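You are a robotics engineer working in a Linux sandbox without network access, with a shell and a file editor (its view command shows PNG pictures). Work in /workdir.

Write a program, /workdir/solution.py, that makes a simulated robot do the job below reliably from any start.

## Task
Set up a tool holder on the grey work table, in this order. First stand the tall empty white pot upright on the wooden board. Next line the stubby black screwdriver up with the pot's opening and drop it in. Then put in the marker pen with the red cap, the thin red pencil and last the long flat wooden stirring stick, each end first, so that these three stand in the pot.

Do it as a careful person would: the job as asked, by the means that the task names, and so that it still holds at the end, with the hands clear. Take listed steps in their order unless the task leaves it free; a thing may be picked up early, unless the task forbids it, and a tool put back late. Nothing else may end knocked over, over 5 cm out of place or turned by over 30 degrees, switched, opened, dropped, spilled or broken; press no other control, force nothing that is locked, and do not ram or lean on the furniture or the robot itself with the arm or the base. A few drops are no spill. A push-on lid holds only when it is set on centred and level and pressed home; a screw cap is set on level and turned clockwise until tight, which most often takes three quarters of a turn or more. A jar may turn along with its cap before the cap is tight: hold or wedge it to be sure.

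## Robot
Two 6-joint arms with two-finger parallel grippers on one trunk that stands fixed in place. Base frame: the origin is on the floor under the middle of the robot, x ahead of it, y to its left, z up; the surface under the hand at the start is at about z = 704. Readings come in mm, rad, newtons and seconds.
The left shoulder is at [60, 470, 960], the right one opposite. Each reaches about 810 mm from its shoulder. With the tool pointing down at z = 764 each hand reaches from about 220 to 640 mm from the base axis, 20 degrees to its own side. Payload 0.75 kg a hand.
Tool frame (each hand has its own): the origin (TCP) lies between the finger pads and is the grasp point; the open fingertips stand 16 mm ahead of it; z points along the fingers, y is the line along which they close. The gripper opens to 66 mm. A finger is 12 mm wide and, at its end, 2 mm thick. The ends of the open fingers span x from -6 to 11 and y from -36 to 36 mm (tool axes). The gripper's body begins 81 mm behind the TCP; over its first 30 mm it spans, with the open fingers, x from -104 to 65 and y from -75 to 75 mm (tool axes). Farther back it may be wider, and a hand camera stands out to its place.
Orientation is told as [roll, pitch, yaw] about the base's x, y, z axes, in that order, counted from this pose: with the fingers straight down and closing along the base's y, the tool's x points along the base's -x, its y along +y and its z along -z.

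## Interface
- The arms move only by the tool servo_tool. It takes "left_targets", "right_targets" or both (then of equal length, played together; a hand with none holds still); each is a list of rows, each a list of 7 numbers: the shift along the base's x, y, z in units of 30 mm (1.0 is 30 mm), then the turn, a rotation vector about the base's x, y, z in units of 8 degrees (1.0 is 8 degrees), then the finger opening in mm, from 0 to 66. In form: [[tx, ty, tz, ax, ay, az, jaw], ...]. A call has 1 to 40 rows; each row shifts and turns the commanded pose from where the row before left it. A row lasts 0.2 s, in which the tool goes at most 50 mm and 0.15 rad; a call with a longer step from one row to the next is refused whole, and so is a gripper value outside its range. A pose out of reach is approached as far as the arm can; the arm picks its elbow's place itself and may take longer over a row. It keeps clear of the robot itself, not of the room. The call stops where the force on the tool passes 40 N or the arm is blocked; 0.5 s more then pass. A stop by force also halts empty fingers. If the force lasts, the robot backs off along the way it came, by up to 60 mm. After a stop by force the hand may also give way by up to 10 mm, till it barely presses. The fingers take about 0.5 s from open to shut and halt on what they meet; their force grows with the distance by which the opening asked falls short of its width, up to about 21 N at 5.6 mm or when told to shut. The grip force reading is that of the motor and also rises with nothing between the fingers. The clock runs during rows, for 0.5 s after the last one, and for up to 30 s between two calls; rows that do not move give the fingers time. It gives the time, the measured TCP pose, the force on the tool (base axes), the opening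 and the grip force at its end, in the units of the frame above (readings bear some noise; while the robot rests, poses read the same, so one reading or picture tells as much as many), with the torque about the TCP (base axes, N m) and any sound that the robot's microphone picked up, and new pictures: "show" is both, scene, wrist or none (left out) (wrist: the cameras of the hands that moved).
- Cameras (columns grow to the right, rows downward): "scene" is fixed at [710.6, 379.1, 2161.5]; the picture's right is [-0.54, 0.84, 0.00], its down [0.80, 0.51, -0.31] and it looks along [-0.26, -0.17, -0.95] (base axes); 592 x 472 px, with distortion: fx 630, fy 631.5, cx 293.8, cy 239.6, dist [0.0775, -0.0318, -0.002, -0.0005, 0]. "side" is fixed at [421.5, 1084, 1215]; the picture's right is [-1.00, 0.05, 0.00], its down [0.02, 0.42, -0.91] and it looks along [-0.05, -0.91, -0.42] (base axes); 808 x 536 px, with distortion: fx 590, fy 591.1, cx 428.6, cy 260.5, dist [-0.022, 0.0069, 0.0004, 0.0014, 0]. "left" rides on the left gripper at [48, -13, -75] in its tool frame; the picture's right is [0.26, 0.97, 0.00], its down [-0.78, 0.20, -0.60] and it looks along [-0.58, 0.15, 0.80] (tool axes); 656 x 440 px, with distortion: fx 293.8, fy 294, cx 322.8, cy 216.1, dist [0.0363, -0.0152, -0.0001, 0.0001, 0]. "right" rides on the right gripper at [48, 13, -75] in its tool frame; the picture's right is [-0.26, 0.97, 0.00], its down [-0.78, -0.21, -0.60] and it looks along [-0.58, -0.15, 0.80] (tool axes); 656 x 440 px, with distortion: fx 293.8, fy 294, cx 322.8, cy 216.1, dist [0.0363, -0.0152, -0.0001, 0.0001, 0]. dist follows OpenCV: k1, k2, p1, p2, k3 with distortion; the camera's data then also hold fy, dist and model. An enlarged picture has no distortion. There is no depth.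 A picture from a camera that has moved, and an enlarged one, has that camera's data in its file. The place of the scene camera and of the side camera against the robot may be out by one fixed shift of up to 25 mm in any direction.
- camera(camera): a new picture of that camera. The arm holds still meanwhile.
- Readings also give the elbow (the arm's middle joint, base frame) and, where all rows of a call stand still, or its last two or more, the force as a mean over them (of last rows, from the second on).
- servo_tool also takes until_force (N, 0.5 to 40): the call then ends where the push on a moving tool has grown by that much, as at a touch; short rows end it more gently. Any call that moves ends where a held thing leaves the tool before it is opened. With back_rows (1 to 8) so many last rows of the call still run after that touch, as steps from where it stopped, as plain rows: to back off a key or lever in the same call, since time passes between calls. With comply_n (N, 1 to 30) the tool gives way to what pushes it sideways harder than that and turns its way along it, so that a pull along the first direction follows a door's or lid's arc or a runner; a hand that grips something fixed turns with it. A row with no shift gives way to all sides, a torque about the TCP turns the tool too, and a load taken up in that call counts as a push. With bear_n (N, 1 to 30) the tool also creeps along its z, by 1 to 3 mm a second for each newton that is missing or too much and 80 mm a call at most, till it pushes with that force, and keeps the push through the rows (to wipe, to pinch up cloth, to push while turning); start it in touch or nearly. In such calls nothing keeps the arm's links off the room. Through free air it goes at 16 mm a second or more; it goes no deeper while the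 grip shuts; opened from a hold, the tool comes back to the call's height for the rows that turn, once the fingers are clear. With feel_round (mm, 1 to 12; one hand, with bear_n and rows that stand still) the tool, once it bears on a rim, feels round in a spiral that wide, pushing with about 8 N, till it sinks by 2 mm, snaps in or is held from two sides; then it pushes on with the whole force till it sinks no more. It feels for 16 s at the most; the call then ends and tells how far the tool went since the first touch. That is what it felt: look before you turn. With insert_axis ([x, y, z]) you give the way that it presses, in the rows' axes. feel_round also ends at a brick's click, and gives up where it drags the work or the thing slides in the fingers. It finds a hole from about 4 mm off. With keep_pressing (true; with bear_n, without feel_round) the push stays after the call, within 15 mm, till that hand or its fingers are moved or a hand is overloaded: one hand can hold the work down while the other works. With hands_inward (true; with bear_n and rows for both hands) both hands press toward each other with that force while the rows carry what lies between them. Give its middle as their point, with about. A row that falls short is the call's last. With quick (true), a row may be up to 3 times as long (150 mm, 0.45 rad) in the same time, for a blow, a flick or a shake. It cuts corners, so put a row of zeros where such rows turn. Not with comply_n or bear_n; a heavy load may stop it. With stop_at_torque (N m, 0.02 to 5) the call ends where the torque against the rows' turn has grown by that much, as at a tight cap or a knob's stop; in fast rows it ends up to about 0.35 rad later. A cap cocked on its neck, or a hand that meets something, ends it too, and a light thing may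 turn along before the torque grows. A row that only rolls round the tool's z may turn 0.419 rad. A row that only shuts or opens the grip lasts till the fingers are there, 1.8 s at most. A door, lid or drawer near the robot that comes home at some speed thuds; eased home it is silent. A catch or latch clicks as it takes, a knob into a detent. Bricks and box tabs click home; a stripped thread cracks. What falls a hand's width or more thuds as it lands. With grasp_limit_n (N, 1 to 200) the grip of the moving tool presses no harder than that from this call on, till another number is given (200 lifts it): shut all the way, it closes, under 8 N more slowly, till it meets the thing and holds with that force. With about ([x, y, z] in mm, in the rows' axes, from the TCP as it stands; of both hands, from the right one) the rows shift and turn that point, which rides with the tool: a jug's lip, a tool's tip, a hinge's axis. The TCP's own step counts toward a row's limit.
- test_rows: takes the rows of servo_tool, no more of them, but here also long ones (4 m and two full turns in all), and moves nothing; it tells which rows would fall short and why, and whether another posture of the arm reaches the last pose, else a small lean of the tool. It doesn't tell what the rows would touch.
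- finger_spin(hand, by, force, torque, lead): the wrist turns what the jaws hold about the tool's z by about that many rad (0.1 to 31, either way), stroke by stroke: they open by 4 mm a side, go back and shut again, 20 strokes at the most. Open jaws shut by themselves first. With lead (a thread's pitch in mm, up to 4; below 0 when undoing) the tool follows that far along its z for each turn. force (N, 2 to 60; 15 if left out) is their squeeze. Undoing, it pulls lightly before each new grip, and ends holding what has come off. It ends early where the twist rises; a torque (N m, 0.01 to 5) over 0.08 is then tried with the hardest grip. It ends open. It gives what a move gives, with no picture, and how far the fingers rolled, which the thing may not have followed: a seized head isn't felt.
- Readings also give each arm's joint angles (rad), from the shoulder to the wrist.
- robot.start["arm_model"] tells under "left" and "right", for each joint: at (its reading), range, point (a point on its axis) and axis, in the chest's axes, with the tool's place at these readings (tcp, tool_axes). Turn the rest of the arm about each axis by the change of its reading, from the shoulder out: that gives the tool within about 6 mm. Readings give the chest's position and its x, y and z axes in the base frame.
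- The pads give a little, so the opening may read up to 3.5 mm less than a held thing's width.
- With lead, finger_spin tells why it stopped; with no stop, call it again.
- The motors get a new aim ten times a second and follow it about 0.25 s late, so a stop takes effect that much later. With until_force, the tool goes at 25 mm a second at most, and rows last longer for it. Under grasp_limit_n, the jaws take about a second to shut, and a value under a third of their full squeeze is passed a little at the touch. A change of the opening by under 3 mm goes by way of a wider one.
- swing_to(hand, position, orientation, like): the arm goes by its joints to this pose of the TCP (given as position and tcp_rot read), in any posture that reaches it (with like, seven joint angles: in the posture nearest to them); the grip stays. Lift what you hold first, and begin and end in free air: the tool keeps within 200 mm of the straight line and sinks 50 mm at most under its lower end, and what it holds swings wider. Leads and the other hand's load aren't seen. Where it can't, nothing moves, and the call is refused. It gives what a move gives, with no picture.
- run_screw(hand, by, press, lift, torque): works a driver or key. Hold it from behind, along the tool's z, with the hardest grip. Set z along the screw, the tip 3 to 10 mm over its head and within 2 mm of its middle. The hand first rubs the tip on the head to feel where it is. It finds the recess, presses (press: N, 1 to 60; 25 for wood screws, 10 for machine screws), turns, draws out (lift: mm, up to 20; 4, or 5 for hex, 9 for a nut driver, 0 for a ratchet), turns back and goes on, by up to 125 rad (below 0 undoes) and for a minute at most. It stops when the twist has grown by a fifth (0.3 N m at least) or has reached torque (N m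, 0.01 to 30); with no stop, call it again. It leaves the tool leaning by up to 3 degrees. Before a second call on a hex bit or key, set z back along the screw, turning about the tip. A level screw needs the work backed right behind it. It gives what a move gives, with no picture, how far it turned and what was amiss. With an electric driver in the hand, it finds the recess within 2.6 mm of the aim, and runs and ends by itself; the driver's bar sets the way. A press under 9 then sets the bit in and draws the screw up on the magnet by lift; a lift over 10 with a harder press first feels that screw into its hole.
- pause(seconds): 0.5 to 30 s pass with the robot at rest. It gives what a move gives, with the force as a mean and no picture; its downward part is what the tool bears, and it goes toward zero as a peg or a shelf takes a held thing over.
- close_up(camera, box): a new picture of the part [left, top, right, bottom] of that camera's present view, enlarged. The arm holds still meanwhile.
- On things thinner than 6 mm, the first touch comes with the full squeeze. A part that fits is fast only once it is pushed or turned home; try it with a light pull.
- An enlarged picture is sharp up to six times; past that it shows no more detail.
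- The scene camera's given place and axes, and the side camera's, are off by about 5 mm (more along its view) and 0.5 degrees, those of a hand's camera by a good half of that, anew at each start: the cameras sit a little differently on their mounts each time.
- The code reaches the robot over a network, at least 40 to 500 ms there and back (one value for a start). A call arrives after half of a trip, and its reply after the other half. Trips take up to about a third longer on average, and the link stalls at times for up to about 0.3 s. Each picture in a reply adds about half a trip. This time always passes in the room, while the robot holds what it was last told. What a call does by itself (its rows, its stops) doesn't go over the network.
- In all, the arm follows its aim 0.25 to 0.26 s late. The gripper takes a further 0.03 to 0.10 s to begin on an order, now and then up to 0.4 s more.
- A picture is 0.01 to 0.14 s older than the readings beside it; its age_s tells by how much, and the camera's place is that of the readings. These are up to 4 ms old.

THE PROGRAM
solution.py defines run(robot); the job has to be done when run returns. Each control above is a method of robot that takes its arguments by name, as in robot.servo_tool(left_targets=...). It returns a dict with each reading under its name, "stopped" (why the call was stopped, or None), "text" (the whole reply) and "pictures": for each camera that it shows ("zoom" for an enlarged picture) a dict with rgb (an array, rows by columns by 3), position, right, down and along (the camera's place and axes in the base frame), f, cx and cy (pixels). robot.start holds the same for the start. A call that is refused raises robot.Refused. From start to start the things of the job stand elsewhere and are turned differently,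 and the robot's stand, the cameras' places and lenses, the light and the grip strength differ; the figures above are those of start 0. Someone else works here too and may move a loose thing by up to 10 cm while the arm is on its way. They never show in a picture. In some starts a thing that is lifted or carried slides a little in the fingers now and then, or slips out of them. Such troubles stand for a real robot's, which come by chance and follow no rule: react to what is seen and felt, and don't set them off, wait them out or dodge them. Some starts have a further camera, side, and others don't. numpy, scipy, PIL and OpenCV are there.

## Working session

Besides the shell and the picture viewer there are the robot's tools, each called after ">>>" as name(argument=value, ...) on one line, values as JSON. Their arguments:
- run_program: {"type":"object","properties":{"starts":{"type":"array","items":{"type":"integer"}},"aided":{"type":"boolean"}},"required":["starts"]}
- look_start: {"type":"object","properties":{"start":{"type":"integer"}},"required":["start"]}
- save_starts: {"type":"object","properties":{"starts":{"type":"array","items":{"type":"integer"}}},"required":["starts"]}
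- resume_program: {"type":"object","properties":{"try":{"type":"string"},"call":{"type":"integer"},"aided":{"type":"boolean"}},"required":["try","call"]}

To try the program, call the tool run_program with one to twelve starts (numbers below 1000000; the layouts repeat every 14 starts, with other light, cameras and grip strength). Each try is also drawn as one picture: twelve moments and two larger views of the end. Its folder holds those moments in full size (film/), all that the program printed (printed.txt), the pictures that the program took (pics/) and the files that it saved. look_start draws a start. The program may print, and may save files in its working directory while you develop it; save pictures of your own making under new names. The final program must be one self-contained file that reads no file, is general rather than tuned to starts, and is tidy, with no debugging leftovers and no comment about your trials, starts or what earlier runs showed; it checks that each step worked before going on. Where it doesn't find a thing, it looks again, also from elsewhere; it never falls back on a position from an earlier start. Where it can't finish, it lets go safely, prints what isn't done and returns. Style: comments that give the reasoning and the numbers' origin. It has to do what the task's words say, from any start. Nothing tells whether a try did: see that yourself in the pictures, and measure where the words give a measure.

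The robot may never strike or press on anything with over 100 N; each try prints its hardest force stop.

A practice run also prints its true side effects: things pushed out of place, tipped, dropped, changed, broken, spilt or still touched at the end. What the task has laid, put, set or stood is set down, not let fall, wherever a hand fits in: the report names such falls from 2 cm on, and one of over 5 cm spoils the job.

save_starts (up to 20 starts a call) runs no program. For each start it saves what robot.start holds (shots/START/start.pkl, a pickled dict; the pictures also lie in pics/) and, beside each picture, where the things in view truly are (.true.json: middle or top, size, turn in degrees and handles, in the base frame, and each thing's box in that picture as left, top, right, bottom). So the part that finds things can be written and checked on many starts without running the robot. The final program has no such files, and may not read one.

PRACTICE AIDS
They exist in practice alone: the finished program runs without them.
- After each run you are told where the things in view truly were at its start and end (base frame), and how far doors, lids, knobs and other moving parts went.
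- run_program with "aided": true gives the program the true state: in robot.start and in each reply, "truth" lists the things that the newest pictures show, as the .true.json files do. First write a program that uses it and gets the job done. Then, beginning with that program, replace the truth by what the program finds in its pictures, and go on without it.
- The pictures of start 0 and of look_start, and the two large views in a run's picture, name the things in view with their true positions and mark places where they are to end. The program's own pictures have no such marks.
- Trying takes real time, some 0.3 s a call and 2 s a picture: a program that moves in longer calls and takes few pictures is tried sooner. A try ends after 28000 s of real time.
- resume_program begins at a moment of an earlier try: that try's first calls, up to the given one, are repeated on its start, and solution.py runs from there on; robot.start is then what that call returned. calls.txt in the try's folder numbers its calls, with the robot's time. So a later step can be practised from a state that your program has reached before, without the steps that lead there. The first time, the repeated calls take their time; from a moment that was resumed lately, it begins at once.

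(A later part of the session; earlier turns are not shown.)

```bash
cd /workdir; cat src/5_job.py
```

```text
# --------------------------------------------------------------------------------------- job

SECTIONS = [np.array([450.0, y, TABLE]) for y in (-150, 150, -450, 450)]    # cover the work area
NOTHING = np.zeros((0, 3))
ATTEMPTS = 8
AWKWARD = 2.5           # a plan that costs more has some gap or joint at its very limit
LEAST_SIGHTINGS = 4     # of the board by each arm: six numbers each, for its twelve errors
SCENE_ERROR = 12.0      # a smaller shift in the scene camera's view need not be a move
LARGEST_MOVE = 100 + SCENE_ERROR    # by the other worker, as the task gives it
CLOSE = 230.0           # from this far a hand's camera takes in a whole thing, at 0.8 mm a pixel
POT_JAW = 44.0          # leaves 20 mm on either side of the pot's wall

# A match with a picture is 1 at best, and a thing is found when over half of it matches. Less
# will do in the pot's shade, for a lead that gets a closer look, and to confirm a known place.
FOUND, FOUND_IN_POT, LIKELY, STILL_THERE = 0.55, 0.48, 0.4, 0.3
CERTAIN = 0.9           # only reached when the whole thing shows
RIM_FOUND = 0.6         # stray edges can make up half of a ring

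# Expected sizes of the errors to be calibrated. The task gives 2 to 6 degrees at the hand in all
# and some 3 mm and 0.3 degrees for its camera; the wrist's joints take the largest share.
JOINT_SPREAD = np.array([1.2, 1.0, 1.2, 2.5, 2.0, 1.0]) * DEG
MOUNT_SPREAD = np.array([3.0, 3.0, 3.0, 0.4 * DEG, 0.4 * DEG, 0.4 * DEG])


def fit_arms(sightings, board):
    """Set the arms' errors so that the sightings agree on one board, and return that board."""
    arms = list(dict.fromkeys(arm for arm, *_ in sightings))

    def apply(x):
        for arm, errors in zip(arms, x[3:].reshape(-1, 12)):
            arm.offsets = errors[:6] * JOINT_SPREAD
            arm.camera_error = nudge(errors[6:] * MOUNT_SPREAD)
        return board @ pose(about_z(0.1 * x[2]), [50 * x[0], 50 * x[1], 0])

    def misses(x):
        fitted, pixels = apply(x), []
        for arm, joints, camera, view, edges in sightings:
            view.camera = arm.true_camera(camera, joints)
            pixels.append(edge_misses(view, fitted, edges))
        return pixels

    while all(sum(arm is sighting[0] for sighting in sightings) >= LEAST_SIGHTINGS for arm in arms):
        # The edge points of one picture share its error, so each counts as 4 pixels uncertain.
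        x = least_squares(lambda x: np.r_[np.concatenate(misses(x)) / 4, x],
                          np.zeros(3 + 12 * len(arms)), loss="soft_l1").x
        misfits = [np.percentile(np.abs(pixels), 75) for pixels in misses(x)]
        if max(misfits) < 3:
            return apply(x)
        del sightings[np.argmax(misfits)]
    raise Setback("the views of the board disagree")


class Job:
    def __init__(self, robot):
        self.robot = robot
        self.arms = [Arm(robot, side) for side in ("left", "right")]
        self.room = Room(self.arms)
        self.scene_fix = np.eye(4)      # from the scene camera's given pose to its true one
        self.overview = None
        self.lifted = []                # each thing once for every try to put it in
        self.troubles = Setback, robot.Refused

    # Moving about and looking.

    def travel(self, arm, goal, load=NOTHING):
        """Take one arm to a posture; the other is parked first, so they cannot meet."""
        for other in self.arms:
            if other is not arm and goal is not PARKED:
                self.travel(other, PARKED)
        if np.abs(goal - arm.joints).max() < (0.15 if goal is PARKED else 0.02):
            return
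        route = plan_route(arm, self.room, goal, load)
        for last, waypoint in zip(route, route[1:]):
            if np.abs(waypoint - last).max() > 0.01:
                arm.swing(waypoint)

    def scene_view(self, around=None, reach=230):
        """The scene camera's whole picture, or a close-up that reaches so far round a point."""
        if around is None:
            picture = self.robot.camera(camera="scene")["pictures"]["scene"]
        else:
            whole = self.overview
            half = reach * whole.focal[0] / np.linalg.norm(around - whole.camera[:3, 3])
            middle = np.clip(whole.project(around), half, whole.size - half)
            box = np.r_[middle - half, middle + half].astype(int).tolist()
            picture = self.robot.close_up(camera="scene", box=box)["pictures"]["zoom"]
        solids = [solid for arm in self.arms for solid in arm.solids()]
        return View(picture, self.scene_fix @ camera_pose(picture), solids, self.room.board)

    def hand_view(self, arm):
        picture = self.robot.camera(camera=arm.side)["pictures"][arm.side]
        camera = arm.true_camera(camera_pose(picture), arm.joints - arm.offsets)
        fingers = transform(arm.tool, fingers_in_view(arm.opening))
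        return View(picture, camera, fingers, self.room.board)

    def look_at(self, target, distance=CLOSE, subject=(), unlike=None):
        arm, tool = plan_look(self.arms, self.room, target, distance, subject, unlike)
        self.travel(arm, arm.solve(tool))
        return self.hand_view(arm)

    def table_views(self):
        """Ever closer views of the whole work area, for as long as the caller looks on."""
        yield self.overview
        for section in SECTIONS:
            yield self.scene_view(section)
        for section in SECTIONS:
            yield self.look_at(section, 420)

    def park(self):
        for arm in self.arms:
            self.travel(arm, PARKED)

    def take_overview(self):
        self.park()
        self.overview = self.scene_view()

    def survey(self):
        """Note where the board, the pot, the loose things and any clutter are now."""
        room = self.room
        self.take_overview()
        for view in self.table_views():
            strength, pot = find_pot(view, room.board, WORK_AREA)
            if strength > RIM_FOUND:
                break
        else:
            raise Setback("the pot is not to be seen upright")
        if room.pot is None or np.linalg.norm(pot - room.pot) > SCENE_ERROR:
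            room.move_pot(pot)
        self.recheck_board(self.overview, room.pot)
        room.map_table(self.overview)       # first for the table's outline, to search within
        for shape in TOOLS:
            if not room.in_pot(shape):
                score, place = find_lying(shape, self.overview, room.board, room.on_open_table)
                room.things.pop(shape, None)
                if score > LIKELY:
                    room.things[shape] = place
        room.map_table(self.overview)       # and again, now that the things are told from clutter

    def recheck_board(self, view, pot):
        """Tell whether a scene view shows the board clearly better elsewhere, and note where."""
        room, view = self.room, copy(view)
        view.seen = view.seen.copy()
        view.hide([pot + np.vstack([wall_radius(z) * heading(circle(16)) + z * UP
                                    for z in (0, POT_HEIGHT)])])
        score, board = find_lying(BOARD_SHAPE, view, None, within(room.board[:3, 3], 200))
        moved = score > max(LIKELY, agreement(BOARD_SHAPE, view, room.board[None])[0] + 0.2)
        if moved:
            room.board = board
        return moved

    def recheck_pot(self):
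        """See that the pot has not been moved, while a hand is over it and may hide most of it.

        A move counts only if the rim shows clearly elsewhere and is missing at the old place.
        """
        room = self.room
        view = self.scene_view(room.pot + POT_HEIGHT * UP)
        in_sight = view.shows(room.pot + POT_HEIGHT * UP + POT_RIM_RADIUS * heading(circle(36)))
        (here, _), (there, pot) = (find_pot(view, room.board, room.pot[:2] + [[-reach], [reach]])
                                   for reach in (SCENE_ERROR, LARGEST_MOVE))
        if in_sight > 0.2 and there > RIM_FOUND and here < min(2 * in_sight, 1) * (there - 0.3):
            room.move_pot(pot)
            raise Setback("the pot is not where it was")

    def refind_pot(self, view, reach=LARGEST_MOVE):
        """Update the pot's place from a close view of it."""
        room = self.room
        strength, pot = find_pot(view, room.board, room.pot[:2] + [[-reach], [reach]])
        if strength < LIKELY:
            raise Setback("the pot is not where it was")
        room.move_pot(pot)

    # The steps.

    def calibrate(self):
        """Learn the errors of both arms and of the scene camera from views of the board."""
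        room = self.room
        self.take_overview()
        for view in self.table_views():
            score, rough = find_lying(BOARD_SHAPE, view, None, in_work_area)
            if score > FOUND:
                break
        else:
            raise Setback("the board is not to be seen")
        room.board = rough
        room.board = fit_arms(sum(map(self.sight_board, self.arms), []), rough)
        self.take_overview()
        view = self.scene_view(room.board[:3, 3])
        score, seen = refind_lying(BOARD_SHAPE, view, None, rough, 30)
        if score < LIKELY or np.linalg.norm(seen[:3, 3] - rough[:3, 3]) > SCENE_ERROR:
            raise Setback("the board is not where it was")
        # So small a board tells nothing of the camera's tilt, which is left as given.
        traced, _ = trace_board(view, seen, [15, 15, 15, 0, 0, 0.01])
        self.scene_fix = room.board @ np.linalg.inv(traced) @ self.scene_fix

    def sight_board(self, arm):
        """The board's edges as one arm sees them from several postures, with its plain readings."""
        rough, sightings = self.room.board, []
        arm.offsets, arm.camera_error = np.zeros(6), np.eye(4)
        for posture in plan_calibration(arm, self.room):
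            self.travel(arm, posture)
            view = self.hand_view(arm)
            # 6 degrees at the hand and the scene camera's 25 mm come to 60 mm at the board.
            score, seen = refind_lying(BOARD_SHAPE, view, None, rough, 60)
            if score > STILL_THERE:
                _, edges = trace_board(view, seen, [10, 10, 10, 0.05, 0.05, 0.05])
                if len(edges) > 45:     # a side has 30 points, so two sides at least are in view
                    sightings.append((arm, arm.joints, view.camera, view, edges))
        if len(sightings) < LEAST_SIGHTINGS:
            raise Setback("too few views of the board")
        return sightings

    def pot_is_on_board(self):
        return inside_board(self.room.board, self.room.pot) > POT_FLOOR_RADIUS + 3

    def stand_pot(self):
        """Stand the pot on the board, unless it is there already."""
        room = self.room
        self.survey()
        self.refind_pot(self.look_at(room.pot + POT_HEIGHT * UP))
        if self.pot_is_on_board():
            return
        arm, first, last, target = plan_pot(self.arms, room)
        planned = self.pinch_pot(arm, first)
        pinch = arm.tool
        try:
            self.carry_pot(arm, last @ np.linalg.inv(planned) @ pinch, target)
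        except self.troubles:
            if arm.holding:     # back to where it stood, which is known to be free
                arm.settle(shifted(pinch, CARRY_HEIGHT * UP), 4, 20)
                arm.settle(shifted(pinch, 15 * UP))
                arm.lower(pinch, 4)
            raise
        arm.set_jaw(POT_JAW, 11)
        room.move_pot(target)
        arm.settle(shifted(arm.tool, (PINCH_DEPTH + HOVER) * UP), 20)
        arm.set_jaw(OPEN)
        self.refind_pot(self.look_at(room.pot + POT_HEIGHT * UP))
        if not self.pot_is_on_board():
            raise Setback("the pot does not stand on the board")

    def pinch_pot(self, arm, grip):
        """Take a last look and pinch the pot's wall; returns the tool pose that was aimed at."""
        hover = shifted(grip, self.room.pot + (PINCH_DEPTH + HOVER) * UP)
        self.travel(arm, arm.solve(hover))
        arm.settle(hover, 5)
        self.refind_pot(self.hand_view(arm), 15)        # farther off, it needs a new plan
        pinch = shifted(grip, self.room.pot)
        arm.jaw = POT_JAW
        arm.settle(shifted(pinch, (PINCH_DEPTH + 10) * UP))
        if arm.lower(pinch) > 12:
            raise Setback("the fingers met the pot's rim")
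        arm.set_jaw(0.0)
        if not arm.holding:
            raise Setback("the fingers missed the pot")
        return pinch

    def carry_pot(self, arm, grip, target):
        """Lift the pinched pot over to the board and set it down."""
        arm.settle(shifted(arm.tool, CARRY_HEIGHT * UP), 6, 8)
        over = (CARRY_HEIGHT - BOARD[2]) * UP
        arm.settle(shifted(grip, target + over), 6, 20)
        if self.recheck_board(self.scene_view(target), target + over):
            raise Setback("the board is not where it was")
        arm.settle(shifted(grip, target + 22 * UP))
        arm.lower(shifted(grip, target), 4)

    def locate(self, shape):
        """Find a thing on the table and make sure of it from close by.

        A partial match may be a look-alike, so it is only taken if no view leads to a better one.
        """
        room, best = self.room, (FOUND, None)
        for view in self.table_views():
            score, lead = find_lying(shape, view, room.board, room.on_open_table)
            if score > LIKELY:
                close = self.look_at(lead[:3, 3], subject=transform(lead, shape.patch(SCENE_ERROR)))
                near = within(lead[:3, 3], LARGEST_MOVE + shape.length / 2)
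                found = find_lying(shape, close, room.board,
                                   lambda points: near(points) & room.on_open_table(points))
                best = max(best, found, key=lambda match: match[0])
                if best[0] > CERTAIN:
                    break
        if best[1] is None:
            raise Setback(f"the {shape.name} is not to be seen")
        room.things[shape] = best[1]

    def pick_up(self, grip):
        """Take a last look, pinch the thing and lift it; returns where it lay."""
        room, arm, shape = self.room, grip.arm, grip.shape
        place = room.things[shape]
        pinch, _, hover = grip.approach(place)
        self.travel(arm, arm.solve(hover, grip.bend))
        arm.settle(hover, 5)
        score, seen = refind_lying(shape, self.hand_view(arm), room.board, place, 0)
        if score < STILL_THERE:
            raise Setback(f"the {shape.name} is not where it was")
        # From here one end is out of sight, so the place along its length is kept as it was.
        place = shifted(seen, seen[:3, 0] * (seen[:3, 0] @ (place[:3, 3] - seen[:3, 3])))
        pinch, above, hover = grip.approach(place)
        _, arm.jaw = grip.opening(room, place)
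        arm.settle(above)
        room.failed.append(pinch)       # until it has worked
        # Fingertips that belong on the table feel for it, as heights are only good to 5 mm.
        tip = transform(pinch, FINGERTIP[None])[0]
        beyond = 7 if tip[2] < support_height(room.board, tip) + 3 else 0
        left = arm.lower(pinch, beyond)
        if abs(pinch[2, 1]) > 0.1:      # a leaning hand gets lower once its fingers are closer
            arm.set_jaw(shape.width + 8)
            left = arm.lower(pinch, beyond)
        # A finger that is over the board's edge stops higher by the board's thickness.
        ledge = support_height(room.board, tip, arm.jaw / 2) - support_height(room.board, tip)
        if left > 8 + ledge:
            raise Setback(f"the fingers did not get down beside the {shape.name}")
        arm.set_jaw(0.0)
        if abs(arm.opening + 2 - shape.width) > 0.2 * shape.width + 2:      # the pads give 2 mm
            raise Setback(f"the fingers missed the {shape.name}")
        room.failed.pop()
        del room.things[shape]
        arm.settle(hover, 12, 8)
        return place

    def lay_down(self, grip, place):
        pinch, above, hover = grip.approach(place)
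        self.travel(grip.arm, grip.arm.solve(hover, grip.bend), grip.load)
        grip.arm.settle(above, 4)
        grip.arm.lower(pinch, 3)
        self.let_go()

    def choose_grip(self, shape):
        """A grip on the thing and where to let go; if it lies badly, it is first laid better."""
        self.locate(shape)
        cost, grip, release = plan_grip(self.arms, self.room, shape)
        if cost > AWKWARD:
            better, first_grip, spot = plan_regrip(self.arms, self.room, shape)
            if better + 1.0 < cost:
                self.pick_up(first_grip)
                self.lay_down(first_grip, spot)
                self.survey()
                self.locate(shape)
                cost, grip, release = plan_grip(self.arms, self.room, shape)
        if grip is None:
            raise Setback(f"no grip on the {shape.name} is within reach")
        return grip, release

    def put_in(self, shape):
        """Take a thing from the table into the pot and see that it is there."""
        room = self.room
        self.survey()
        if not self.pot_is_on_board():
            self.stand_pot()
        if shape in self.lifted and self.inspect(shape):    # it may have slipped into the pot
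            return
        grip, release = self.choose_grip(shape)
        arm, place = grip.arm, self.pick_up(grip)
        self.lifted.append(shape)
        try:
            self.lower_into_pot(grip, release)
        except self.troubles:
            if arm.holding:
                self.lay_down(grip, place)
            raise
        arm.set_jaw(shape.release_jaw, 5)
        room.things[shape] = arm.tool @ np.linalg.inv(grip.tool)
        # Rising comes first, or the fingertips might hook the rim on their way back.
        arm.rise(5)
        arm.line(shifted(backed_off(arm.tool), 5 * UP), 6)
        arm.line(shifted(arm.tool, 45 * UP))
        arm.set_jaw(OPEN)
        if not self.inspect(shape):
            raise Setback(f"the {shape.name} is not to be seen in the pot")
        if not self.pot_is_on_board():
            raise Setback("the pot does not stand on the board")

    def lower_into_pot(self, grip, release):
        """Line the held thing up over the opening and take it straight down to its release pose."""
        room, arm = self.room, grip.arm
        hover = grip.over_rim(room, release)
        self.travel(arm, arm.solve(hover, grip.bend), grip.load)
        arm.settle(hover, 5)
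        self.recheck_pot()
        # A first step down takes up the joints' play while the foot is still over the rim.
        arm.settle(shifted(hover, -20 * UP), 3)
        arm.settle(shifted(release, 40 * UP), 3, 7)
        to_floor = grip.foot_height(release) < room.pot[2] + POT_FLOOR + 5
        left = arm.lower(release, 5 if to_floor else 0)
        if not arm.holding:
            raise Setback(f"the {grip.shape.name} has slipped out")
        # On top of the screwdriver it stops 12 to 33 mm short. A slide in the fingers or a poor
        # height can look like the smaller of these, so each further try is judged more leniently.
        if left > min(8 + 4 * self.lifted.count(grip.shape), 22):
            arm.settle(hover, 10)
            raise Setback(f"the {grip.shape.name} met something on its way down")

    def inspect(self, newest):
        """Look into the pot and note how its contents stand; tells if the newest is among them."""
        room, view = self.room, None
        room.things.pop(newest, None)
        for _ in range(2):
            view = self.look_at(room.pot + POT_HEIGHT * UP, unlike=view)
            self.refind_pot(view)
            for shape in TOOLS[:TOOLS.index(newest) + 1]:
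                score, place = find_in_pot(shape, view, room.pot, room.things.get(shape))
                if score > FOUND_IN_POT:
                    room.things[shape] = place
            if room.in_pot(newest):
                return True
        return False

    def let_go(self):
        """Open the fingers gently and take the hand up out of the way."""
        for arm in self.arms:
            if arm.jaw < OPEN:
                arm.set_jaw(max(arm.jaw, min(arm.opening + 12, OPEN)), 5)
                with suppress(*self.troubles):
                    arm.line(shifted(arm.tool, 90 * UP))
                    arm.set_jaw(OPEN)


def run(robot):
    job = Job(robot)
    steps = [("calibrating", job.calibrate), ("standing the pot on the board", job.stand_pot)]
    steps += [(f"putting in the {shape.name}", partial(job.put_in, shape)) for shape in TOOLS]
    for index, (name, step) in enumerate(steps):
        for _ in range(ATTEMPTS):
            try:
                step()
                break
            except job.troubles as trouble:
                print(f"Setback while {name}: {trouble}")
                job.let_go()
        else:
            print("Not done:", "; ".join(name for name, _ in steps[index:]))
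            break
    with suppress(*job.troubles):
        job.park()
```

```bash
cd /workdir; cat src/1_base.py src/2_arm.py
```

```text
"""Set up a tool holder: pot on the board, then screwdriver, marker, pencil and stick into it.

Both arms first calibrate their joints and cameras on the board. Every step then runs as
survey, plan, look closely, act, check, and is repeated from the survey if a check fails.

A long thing is pinched near one end with the fingers slanted towards the other end, so that
the fingers still point downward when it hangs upright. Its foot can then be set on the pot's
floor and its top leant on the wall before it is let go.

Units are mm and rad. Poses are 4x4 matrices in the base frame; most functions take stacks.
"""
from contextlib import suppress
from copy import copy
from dataclasses import dataclass, replace
from functools import partial
from itertools import product

import cv2
import numpy as np
from scipy.ndimage import map_coordinates
from scipy.optimize import least_squares
from scipy.spatial.transform import Rotation

DEG = np.pi / 180
UP = np.array([0.0, 0.0, 1.0])

# The table's height is the task's; the other sizes were measured in enlarged pictures.
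TABLE = 704.0
BOARD = np.array([220.0, 180.0, 12.0])
POT_HEIGHT, POT_FLOOR = 130.0, 4.0
POT_RIM_RADIUS, POT_FLOOR_RADIUS, POT_WALL = 66.7, 52.5, 2.5    # radii to the wall's middle
PLATFORM_FRONT, PLATFORM_TOP = 175.0, 833.0                     # the plate the arms stand on
WORK_AREA = np.array([[210.0, -760.0], [760.0, 760.0]])         # from that plate to full reach
MAP_CELL = 5.0


class Setback(Exception):
    """A step did not go as planned; it is tried again from a fresh survey."""


# ---------------------------------------------------------------------------------- geometry

def unit(v):
    return v / np.maximum(np.linalg.norm(v, axis=-1, keepdims=True), 1e-9)


def turn(rotvec):
    rotvec = np.asarray(rotvec, float)
    return Rotation.from_rotvec(rotvec.reshape(-1, 3)).as_matrix().reshape(rotvec.shape + (3,))


def about_y(angle):
    return turn(np.multiply.outer(angle, [0.0, 1.0, 0.0]))


def about_z(angle):
    return turn(np.multiply.outer(angle, UP))


def heading(azimuth, tilt=np.pi / 2):
    """Unit vector at this azimuth, tilted from straight up (level by default)."""
    parts = np.sin(tilt) * np.cos(azimuth), np.sin(tilt) * np.sin(azimuth), np.cos(tilt)
    return np.stack(np.broadcast_arrays(*parts), -1)


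def pose(rotation=np.eye(3), position=np.zeros(3)):
    out = np.zeros(np.broadcast_shapes(rotation.shape[:-2], np.shape(position)[:-1]) + (4, 4))
    out[..., :3, :3], out[..., :3, 3], out[..., 3, 3] = rotation, position, 1.0
    return out


def shifted(poses, shift):
    return pose(position=shift) @ poses


def transform(poses, points):
    return points @ np.swapaxes(poses[..., :3, :3], -1, -2) + poses[..., None, :3, 3]


def rotvec_between(first, second):
    change = second[..., :3, :3] @ np.swapaxes(first[..., :3, :3], -1, -2)
    return Rotation.from_matrix(change).as_rotvec()


def grid(*values):
    """All combinations of the values, one per row."""
    return np.stack(np.meshgrid(*values, indexing="ij"), -1).reshape(-1, len(values)).astype(float)


def circle(count):
    return np.arange(count) * 2 * np.pi / count


def ramp(value, low, high):
    return np.clip((value - low) / (high - low), 0.0, 1.0)


def shortfall(value, wanted):
    return np.maximum(wanted - value, 0.0)


def tightness(gap, least, ample):
    """Cost of a gap: 0 if it is ample, 1 at the least that will do, inf below that."""
    return np.where(gap >= least, ramp(gap, ample, least) ** 2, np.inf)


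def within(centre, radius):
    return lambda points: np.linalg.norm(points[..., :2] - centre[:2], axis=-1) < radius


def outline(half_length, half_width, count):
    """Points round a rectangle, `count` to a side."""
    t = np.linspace(-1, 1, count)
    return np.vstack([grid(t, [-1, 1]), grid([-1, 1], t)]) * [half_length, half_width]


# ------------------------------------------------------------------------------------ things

@dataclass(eq=False)
class Shape:
    """How a thing looks and how it is handled. Its own x axis runs along its length."""
    name: str
    length: float
    width: float
    height: float
    key: tuple              # (colour, x): a spot that has this colour, to start a search from
    marks: list             # (colour, weight, points x y): present if weight > 0, else absent
    standing_marks: tuple = ()  # the same for a steep view, in which its ends hide more
    profile: tuple = ()     # (from x, to x, radius): the round sections that stand in for it
    grip: float = 0.0       # how far behind its middle the fingertips go
    grip_height: float = 0.0    # and how far above the table they stay
    slants: tuple = ()      # fingers' angles from the vertical in degrees, the best first
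    release_jaw: float = 0.0    # lets it go: 6 mm of play a side within the pot, 15 above it

    def spheres(self, spacing=6.0):
        """Centres (own frame) and radii of spheres that cover the thing."""
        rows = [(x, 0, 0, r) for a, b, r in self.profile
                for x in np.linspace(a, b, int((b - a) / spacing) + 2)]
        return np.array(rows)[:, :3], np.array(rows)[:, 3]

    def patch(self, margin):
        """Points (own frame) all over the ground that the thing covers, with a margin round it."""
        half = np.array([self.length / 2 + margin, self.width / 2 + margin, 0])
        return grid(np.linspace(-1, 1, 9), [-1, 0, 1], [0]) * half


BOARD_SHAPE = Shape(
    "board", *BOARD, key=("wood", 0),
    marks=[("wood", 1.0, np.vstack([outline(103, 83, 8), outline(50, 40, 2)])),
           ("wood", -1.0, outline(118, 98, 8))])

# Handle from x = -47 to 6, bright shaft to 32, black tip to 47. Held where the handle is fattest.
# It always goes in tip first; the backward slants only serve to fetch it from a tight spot.
SCREWDRIVER = Shape(
    "screwdriver", 95, 36, 33, key=("dark", -22),
    marks=[("dark", 0.85, np.vstack([grid(np.linspace(-40, -18, 4), [-13, 0, 13]),
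                                     grid([-44, -9, 2], [-8, 0, 8])])),
           ("dark", 0.15, grid([36, 40, 44], [0])),
           ("dark", -0.9, np.vstack([grid([-42, -30, -18], [-23, 23]), grid([-53], [-10, 0, 10]),
                                     grid([-4], [-19, 19]), grid([12, 26, 40], [-9, 9])]))],
    profile=((-32, -24, 17), (-18, -6, 14), (6, 44, 3)), grip=22, grip_height=5,
    slants=(35, 25, 44, 14, 0, -20, -35), release_jaw=48)

# Red plug up to x = -60, white barrel to 18, then the red cap. It is hardly longer than the pot
# is deep, so it needs the grip nearest to its end and the most slant.
MARKER = Shape(
    "marker", 135, 20, 18, key=("red", 44),
    marks=[("red", 0.65, grid(np.linspace(23, 65, 7), [-6, 0, 6])),
           ("red", 0.35, grid([-65.5, -62.5], [-5, 0, 5])),
           ("red", -0.6, grid(np.linspace(-56, 15, 8), [-6, 6])),
           ("red", -0.6, np.vstack([grid([-64, 25, 44, 63], [-14, 14]),
                                    grid([-72, 72], [-5, 0, 5])]))],
    standing_marks=[("red", 0.6, grid(np.linspace(23, 65, 7), [-6, 0, 6])),
                    ("red", 0.25, grid([-66], [-4, 0, 4])),
                    ("white", 0.15, grid(np.linspace(-45, -5, 5), [-5, 5])),
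                    ("red", -0.6, grid(np.linspace(-35, -5, 5), [-6, 6])),
                    ("red", -0.6, grid([-64, 25, 44, 63], [-14, 14]))],
    profile=((-59, 59, 9),), grip=51, slants=(38, 31, 45, 24, 16, 5), release_jaw=32)

# Eraser up to x = -77, bright ferrule to -64, red barrel to 71, then the wooden point.
PENCIL = Shape(
    "pencil", 172, 8, 8, key=("red", 3),
    marks=[("red", 0.9, grid(np.linspace(-61, 68, 16), [-2.2, 2.2])),
           ("red", 0.1, grid([-85, -82, -79], [0])),
           ("red", -0.3, grid([-91, -73, -70, -67, 74, 78, 84, 90], [0])),
           ("red", -1.0, grid(np.linspace(-61, 68, 10), [-9, 9]))],
    profile=((-82, 82, 4),), grip=62, slants=(30, 22, 38, 45, 13, 4), release_jaw=38)

# Held well in from its end: that keeps its weight's lever short and the hand above the pencil.
# Standing, it may show edge on, so only its middle line is then looked for.
STICK = Shape(
    "stick", 240, 22, 8, key=("pale", 0),
    marks=[("pale", 0.8, grid(np.linspace(-105, 105, 12), [-6, 0, 6])),
           ("pale", 0.2, grid([-117, -113, 113, 117], [-6, 0, 6])),
           ("pale", -1.0, grid(np.linspace(-110, 110, 10), [-16, 16])),
           ("pale", -0.3, grid([-128, -124, 124, 128], [-6, 0, 6]))],
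    standing_marks=[("pale in shade", 1.0, grid(np.linspace(-65, 65, 12), [-2, 2])),
                    ("pale in shade", -0.8, grid(np.linspace(-65, 65, 12), [-15, 15]))],
    profile=((-112, 112, 11),), grip=65, slants=(22, 30, 13, 38, 4), release_jaw=52)

TOOLS = (SCREWDRIVER, MARKER, PENCIL, STICK)        # in the order that the task gives


def along(middle, direction):
    """Pose of a long thing: x along it, y level."""
    side = unit(np.cross(UP, direction) + [0, 1e-6, 0])
    return pose(np.stack([direction, side, np.cross(direction, side)], -1), middle)


def inside_board(board, points):
    """How far within the board's edge the points lie, seen from above."""
    local = (points[..., :2] - board[:2, 3]) @ board[:2, :2]
    return np.min(BOARD[:2] / 2 - np.abs(local), axis=-1)


def support_height(board, points, margin=0.0):
    """Height of the table or the board under the points, the board taken `margin` larger."""
    if board is None:
        return np.full(points.shape[:-1], TABLE)
    return TABLE + BOARD[2] * (inside_board(board, points) > -margin)


def wall_radius(height):
    """Radius of the pot's wall at this height over its foot."""
    return np.interp(height, [POT_FLOOR, POT_HEIGHT], [POT_FLOOR_RADIUS, POT_RIM_RADIUS])


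def lean_angle(shape, foot, azimuth):
    """Tilt at which a thing with its foot there (from the pot's axis) meets the wall or rim."""
    radius = shape.height / 2 if shape is not SCREWDRIVER else shape.width / 2
    low, high = np.zeros(len(foot)), np.full(len(foot), 75 * DEG)
    for _ in range(10):
        tilt = (low + high) / 2
        reach = np.minimum(shape.length - radius / 2, (POT_HEIGHT - POT_FLOOR) / np.cos(tilt))
        top = reach[:, None] * heading(azimuth, tilt)
        room = wall_radius(POT_FLOOR + top[:, 2]) - POT_WALL / 2 - radius
        touches = np.linalg.norm(foot + top[:, :2], axis=1) > room
        low, high = np.where(touches, low, tilt), np.where(touches, tilt, high)
    return low


def standing(shape, pot, foot, azimuth, tilt, end):
    """Pose of a thing that stands on its +x (end = 1) or -x (end = -1) end in the pot."""
    axis = heading(azimuth, tilt)
    lift = POT_FLOOR + np.sin(tilt) * (shape.height / 2 if shape is not SCREWDRIVER else 2.0)
    return along(pot + np.c_[foot, lift] + axis * shape.length / 2, -end * axis)


# -------------------------------------------------------------------------------------- arms

FINGERTIP = np.array([-6.0, 0.0, 16.0])     # the corner that is lowest when the fingers slant
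OPEN = 66.0


def block(near, far):
    """Corners of a block between two rectangles, each given as (z, x from, x to, y from, y to)."""
    return np.array([[x, y, z] for z, x0, x1, y0, y1 in (near, far)
                     for x in (x0, x1) for y in (y0, y1)], float)


def surface_points(corners, spacing):
    """Points on the faces of a block, about `spacing` apart."""
    corners = corners.reshape(2, 2, 2, 3)
    counts = [int(np.linalg.norm(np.diff(corners, axis=k), axis=-1).max() / spacing) + 2
              for k in range(3)]
    t = grid(*[np.linspace(0, 1, n) for n in counts])
    t = t[((t == 0) | (t == 1)).any(axis=1)]
    w = np.stack([1 - t, t], -1)
    return np.einsum("ni,nj,nk,ijkd->nd", w[:, 0], w[:, 1], w[:, 2], corners)


def finger_blocks(jaw):
    """The wedge-shaped fingers in the tool frame, as enlarged side pictures show them."""
    blocks = []
    for side in (-1, 1):
        stations = [(z, -half, half, side * (jaw / 2), side * (jaw / 2 + thick))
                    for z, half, thick in ((16, 6, 2), (-18, 19, 19), (-52, 31, 25), (-81, 22, 25))]
        blocks += [block(a, b) for a, b in zip(stations, stations[1:])]
    return blocks


def fingers_in_view(jaw):
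    """The parts that show in the hand's own camera: the front two thirds of each finger."""
    return np.array([b for b in finger_blocks(jaw) if b[:, 2].min() > -60])


class Arm:
    """Kinematics and motion of one arm. Joint vectors hold true angles: reading plus offset."""

    def __init__(self, robot, side):
        self.robot, self.side, self.reading, self.jaw = robot, side, robot.start, OPEN
        model = robot.start["arm_model"][side]
        joints = np.array(model["point"]) + robot.start["chest position"]
        self.shoulder, upper, fore = joints[1], joints[3] - joints[1], joints[5] - joints[3]
        hand = np.subtract(model["tcp"], model["point"][5])
        self.lengths = np.linalg.norm([upper, fore, hand], axis=1)
        self.sign = model["axis"][0][2]             # the roll joints of the two arms are mirrored
        outward = np.cross(model["axis"][1], UP)
        self.crank = np.arctan2(upper @ outward, upper[2]) - model["at"][1]

        # The margin covers the offsets and the sag. With a nearly straight elbow (third joint)
        # the arm cannot follow tool rows and its force reading runs wild.
        self.limits = np.delete(model["range"], 2, axis=0) + [0.15, -0.15]
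        self.limits[2, 0] = 0.68

        self.offsets, self.camera_error = np.zeros(6), np.eye(4)
        picture = robot.start["pictures"][side]
        self.camera_mount = np.linalg.inv(self.tool) @ camera_pose(picture)
        self.outlook = View(picture, self.camera_mount, fingers_in_view(OPEN))      # tool frame
        y = self.camera_mount[1, 3]
        self.body = [block((-81, -33, 33, -75, 75), (-111, -33, 33, -75, 75)),      # finger rail
                     block((-89, -90, -60, -24, 24), (-140, -104, -30, -24, 24)),   # bracket
                     block((-67, 46, 58, y - 10, y + 10), (-92, 33, 74, y - 10, y + 10)),  # camera
                     block((-111, -32, 32, -32, 32), (-225, -40, 40, -40, 40))]     # wrist

    @property
    def joints(self):
        return np.delete(self.reading[self.side + "_joint angles"], 2) + self.offsets

    @property
    def tool(self):
        return self.tool_pose(self.joints)

    @property
    def opening(self):
        return self.reading[self.side + "_gripper_width"]

    @property
    def holding(self):
        return self.jaw == 0 and self.opening > 1.0

    @property
    def push(self):
        """Downward push at the TCP in N, as the joint that lifts the upper arm feels it.

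        The force reading, which acts at the wrist, swings by 20 N with the friction of all the
        joints. This one joint's share is steady to half a newton while the tool sinks freely.
        """
        _, wrist, tool = self.skeleton(self.joints)
        axis = np.cross(wrist - self.shoulder, UP)
        torque = np.cross(wrist - self.shoulder, self.reading[self.side + "_ft_force"])
        return axis @ torque / (axis @ np.cross(tool[:3, 3] - self.shoulder, UP))

    def skeleton(self, q):
        """Elbow, wrist and tool pose."""
        plane = about_z(self.sign * q[..., 0])
        elbow = self.shoulder + self.lengths[0] * (plane @ about_y(q[..., 1] + self.crank))[..., 2]
        fore = plane @ about_y(q[..., 1] + q[..., 2])
        wrist = elbow + self.lengths[1] * fore[..., 2]
        axes = (fore @ about_z(self.sign * q[..., 3]) @ about_y(q[..., 4])
                @ about_z(self.sign * q[..., 5]))
        return elbow, wrist, pose(axes, wrist + self.lengths[2] * axes[..., 2])

    def tool_pose(self, q):
        return self.skeleton(q)[2]

    def solve(self, tool, bend=1):
        """Joints for a tool pose, elbow up; a pose too far off comes out with a straight elbow.

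        The wrist has two ways to any pose: bent forward (bend = 1) or backward (-1).
        """
        upper, fore, hand = self.lengths
        w = tool[..., :3, 3] - hand * tool[..., :3, 2] - self.shoulder
        span = np.clip(np.linalg.norm(w, axis=-1), 50, upper + fore - 0.1)
        azimuth = np.arctan2(w[..., 1], w[..., 0])
        lift = (np.arctan2(np.hypot(w[..., 0], w[..., 1]), w[..., 2])
                - np.arccos((upper**2 + span**2 - fore**2) / (2 * upper * span)))
        fold = np.arccos((span**2 - upper**2 - fore**2) / (2 * upper * fore))
        m = np.swapaxes(about_z(azimuth) @ about_y(lift + fold), -1, -2) @ tool[..., :3, :3]
        return np.stack([self.sign * azimuth, lift - self.crank, fold + self.crank,
                         self.sign * np.arctan2(bend * m[..., 1, 2], bend * m[..., 0, 2]),
                         bend * np.arccos(np.clip(m[..., 2, 2], -1, 1)),
                         self.sign * np.arctan2(bend * m[..., 2, 1], -bend * m[..., 2, 0])], -1)

    def strain(self, tools, bend=1):
        """Cost of passing through these poses (first axis): 0 if easy, inf if out of reach.

        Near a straight wrist its two rolls swing widely for small moves, and the robot refuses
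        to swing a load through there. A forearm that is rolled far makes for long swings.
        """
        q = self.solve(tools, bend)
        margin = np.minimum(q - self.limits[:, 0], self.limits[:, 1] - q).min(axis=(0, -1))
        wrist_bend, forearm_roll = np.abs(q[..., 4]).min(axis=0), q[0, ..., 3]
        costs = (tightness(margin, 0, 0.2) + 1.5 * tightness(wrist_bend, 0.25, 0.5)
                 + 0.1 * forearm_roll**2)
        return np.where(np.ptp(q, axis=0).max(axis=-1) < 1.5, costs, np.inf)

    def hand_points(self, jaw, spacing):
        """Points on the hand; so dense along the fingertips' edges that no wall slips between."""
        fingers = finger_blocks(jaw)
        edges = [np.linspace(b[:4], b[4:], int(150 / spacing)).reshape(-1, 3) for b in fingers[::3]]
        return np.vstack([surface_points(b, spacing) for b in fingers + self.body[:3]]
                         + [surface_points(self.body[3], 2 * spacing)] + edges)

    def solids(self):
        """Convex parts of the whole arm as it stands, to blank it out in pictures."""
        elbow, wrist, tool = self.skeleton(self.joints)
        cube = 50 * grid([-1, 1], [-1, 1], [-1, 1])
        return ([transform(tool, b) for b in finger_blocks(self.opening) + self.body]
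                + [np.vstack([a + cube, elbow + cube]) for a in (self.shoulder, wrist)])

    def true_camera(self, read_camera, read_joints):
        correction = (self.tool_pose(read_joints + self.offsets)
                      @ np.linalg.inv(self.tool_pose(read_joints)))
        return correction @ read_camera @ self.camera_error

    def swing(self, goal):
        """Go straight through joint space, in legs so short that the robot needs no detour."""
        change = np.abs(goal - self.joints)
        count = int(max(change[:3].max() / 0.5, change[3:5].max(), change[5] / 1.6)) + 1
        for q in np.linspace(self.joints, goal, count + 1)[1:]:
            read = self.tool_pose(q - self.offsets)
            angles = Rotation.from_matrix(read[:3, :3] @ about_y(np.pi)).as_euler("xyz")
            try:
                self.take(self.robot.swing_to(
                    hand=self.side, position=read[:3, 3].tolist(), orientation=angles.tolist(),
                    like=np.insert(q - self.offsets, 2, 0.0).tolist()))
            except self.robot.Refused:
                # The robot swings only in free air. Unless the wrist has to pass through
                # straight, short lines can follow the same way.
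                if q[4] * self.joints[4] < 0:
                    raise
                for tool in self.tool_pose(np.linspace(self.joints, q, 5)[1:]):
                    self.line(tool, 25)

    def take(self, reading):
        self.reading = reading
        if reading["stopped"]:
            raise Setback(reading["stopped"])

    def line(self, goal, step=12.0):
        """Move straight to a pose, `step` mm a row.

        Only the difference from the measured pose is sent. Whatever lead the command has over
        the soft joints is thus kept, and need not be known.
        """
        shift, spin = goal[:3, 3] - self.tool[:3, 3], rotvec_between(self.tool, goal)
        count = min(int(max(np.linalg.norm(shift), 300 * np.linalg.norm(spin)) / step) + 1, 40)
        row = np.r_[shift / 30 / count, spin / (8 * DEG) / count, self.jaw].tolist()
        self.take(self.robot.servo_tool(**{self.side + "_targets": [row] * count}))

    def settle(self, goal, tolerance=2.5, step=12.0):
        """Move straight to a pose, then make up for what joint friction has held back."""
        for _ in range(3):
            self.line(goal, step)
            miss = np.linalg.norm(goal[:3, 3] - self.tool[:3, 3])
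            if max(miss, 120 * np.linalg.norm(rotvec_between(self.tool, goal))) < tolerance:
                break

    def lower(self, goal, beyond=0.0):
        """Sink to a pose, or up to `beyond` past it, till it touches; returns the height left.

        A touch is a step that falls short while the push is 2.5 N over that of the free steps.
        Before any free step the limit is 14 N, twice the usual friction. The joints give 1 mm
        for 1.5 N, so the last steps of 3 mm press with 5 N at the most.
        """
        free, lead = [], 0.0
        for _ in range(40):
            left = self.tool[2, 3] - goal[2, 3]
            if left + beyond < 1.0:
                break
            step = min(left + beyond, np.clip(left / 2.5, 3, 10))
            self.line(shifted(goal, (left - step) * UP), 5.0)
            behind = self.tool[2, 3] - goal[2, 3] - (left - step)
            lead += behind
            if behind < 0.35 * step:
                free, lead = free + [self.push], 0.0
            elif self.push > (np.median(free) + 2.5 if free else 14.0):
                # Ease off, or the fingers drag as they shut and the arm springs as they open.
                self.line(shifted(self.tool, max(self.push / 1.5, min(lead, 14)) * UP))
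                break
        return self.tool[2, 3] - goal[2, 3]

    def rise(self, height):
        """Go straight up by at least this much. Some 20 mm of command only take up friction."""
        start = self.tool
        for _ in range(6):
            risen = self.tool[2, 3] - start[2, 3]
            if risen < height:
                self.line(shifted(start, (risen + 12) * UP), 6.5)

    def set_jaw(self, jaw, step=np.inf):
        """Open or shut at rest, by `step` mm a row at the most."""
        rows = int(abs(jaw - self.opening) / step) + 1
        widths = np.r_[np.linspace(min(self.opening, OPEN), jaw, rows + 1)[1:], jaw].clip(0, OPEN)
        self.jaw = jaw
        self.reading = self.robot.servo_tool(
            **{self.side + "_targets": [[0.0] * 6 + [float(w)] for w in widths]})
```

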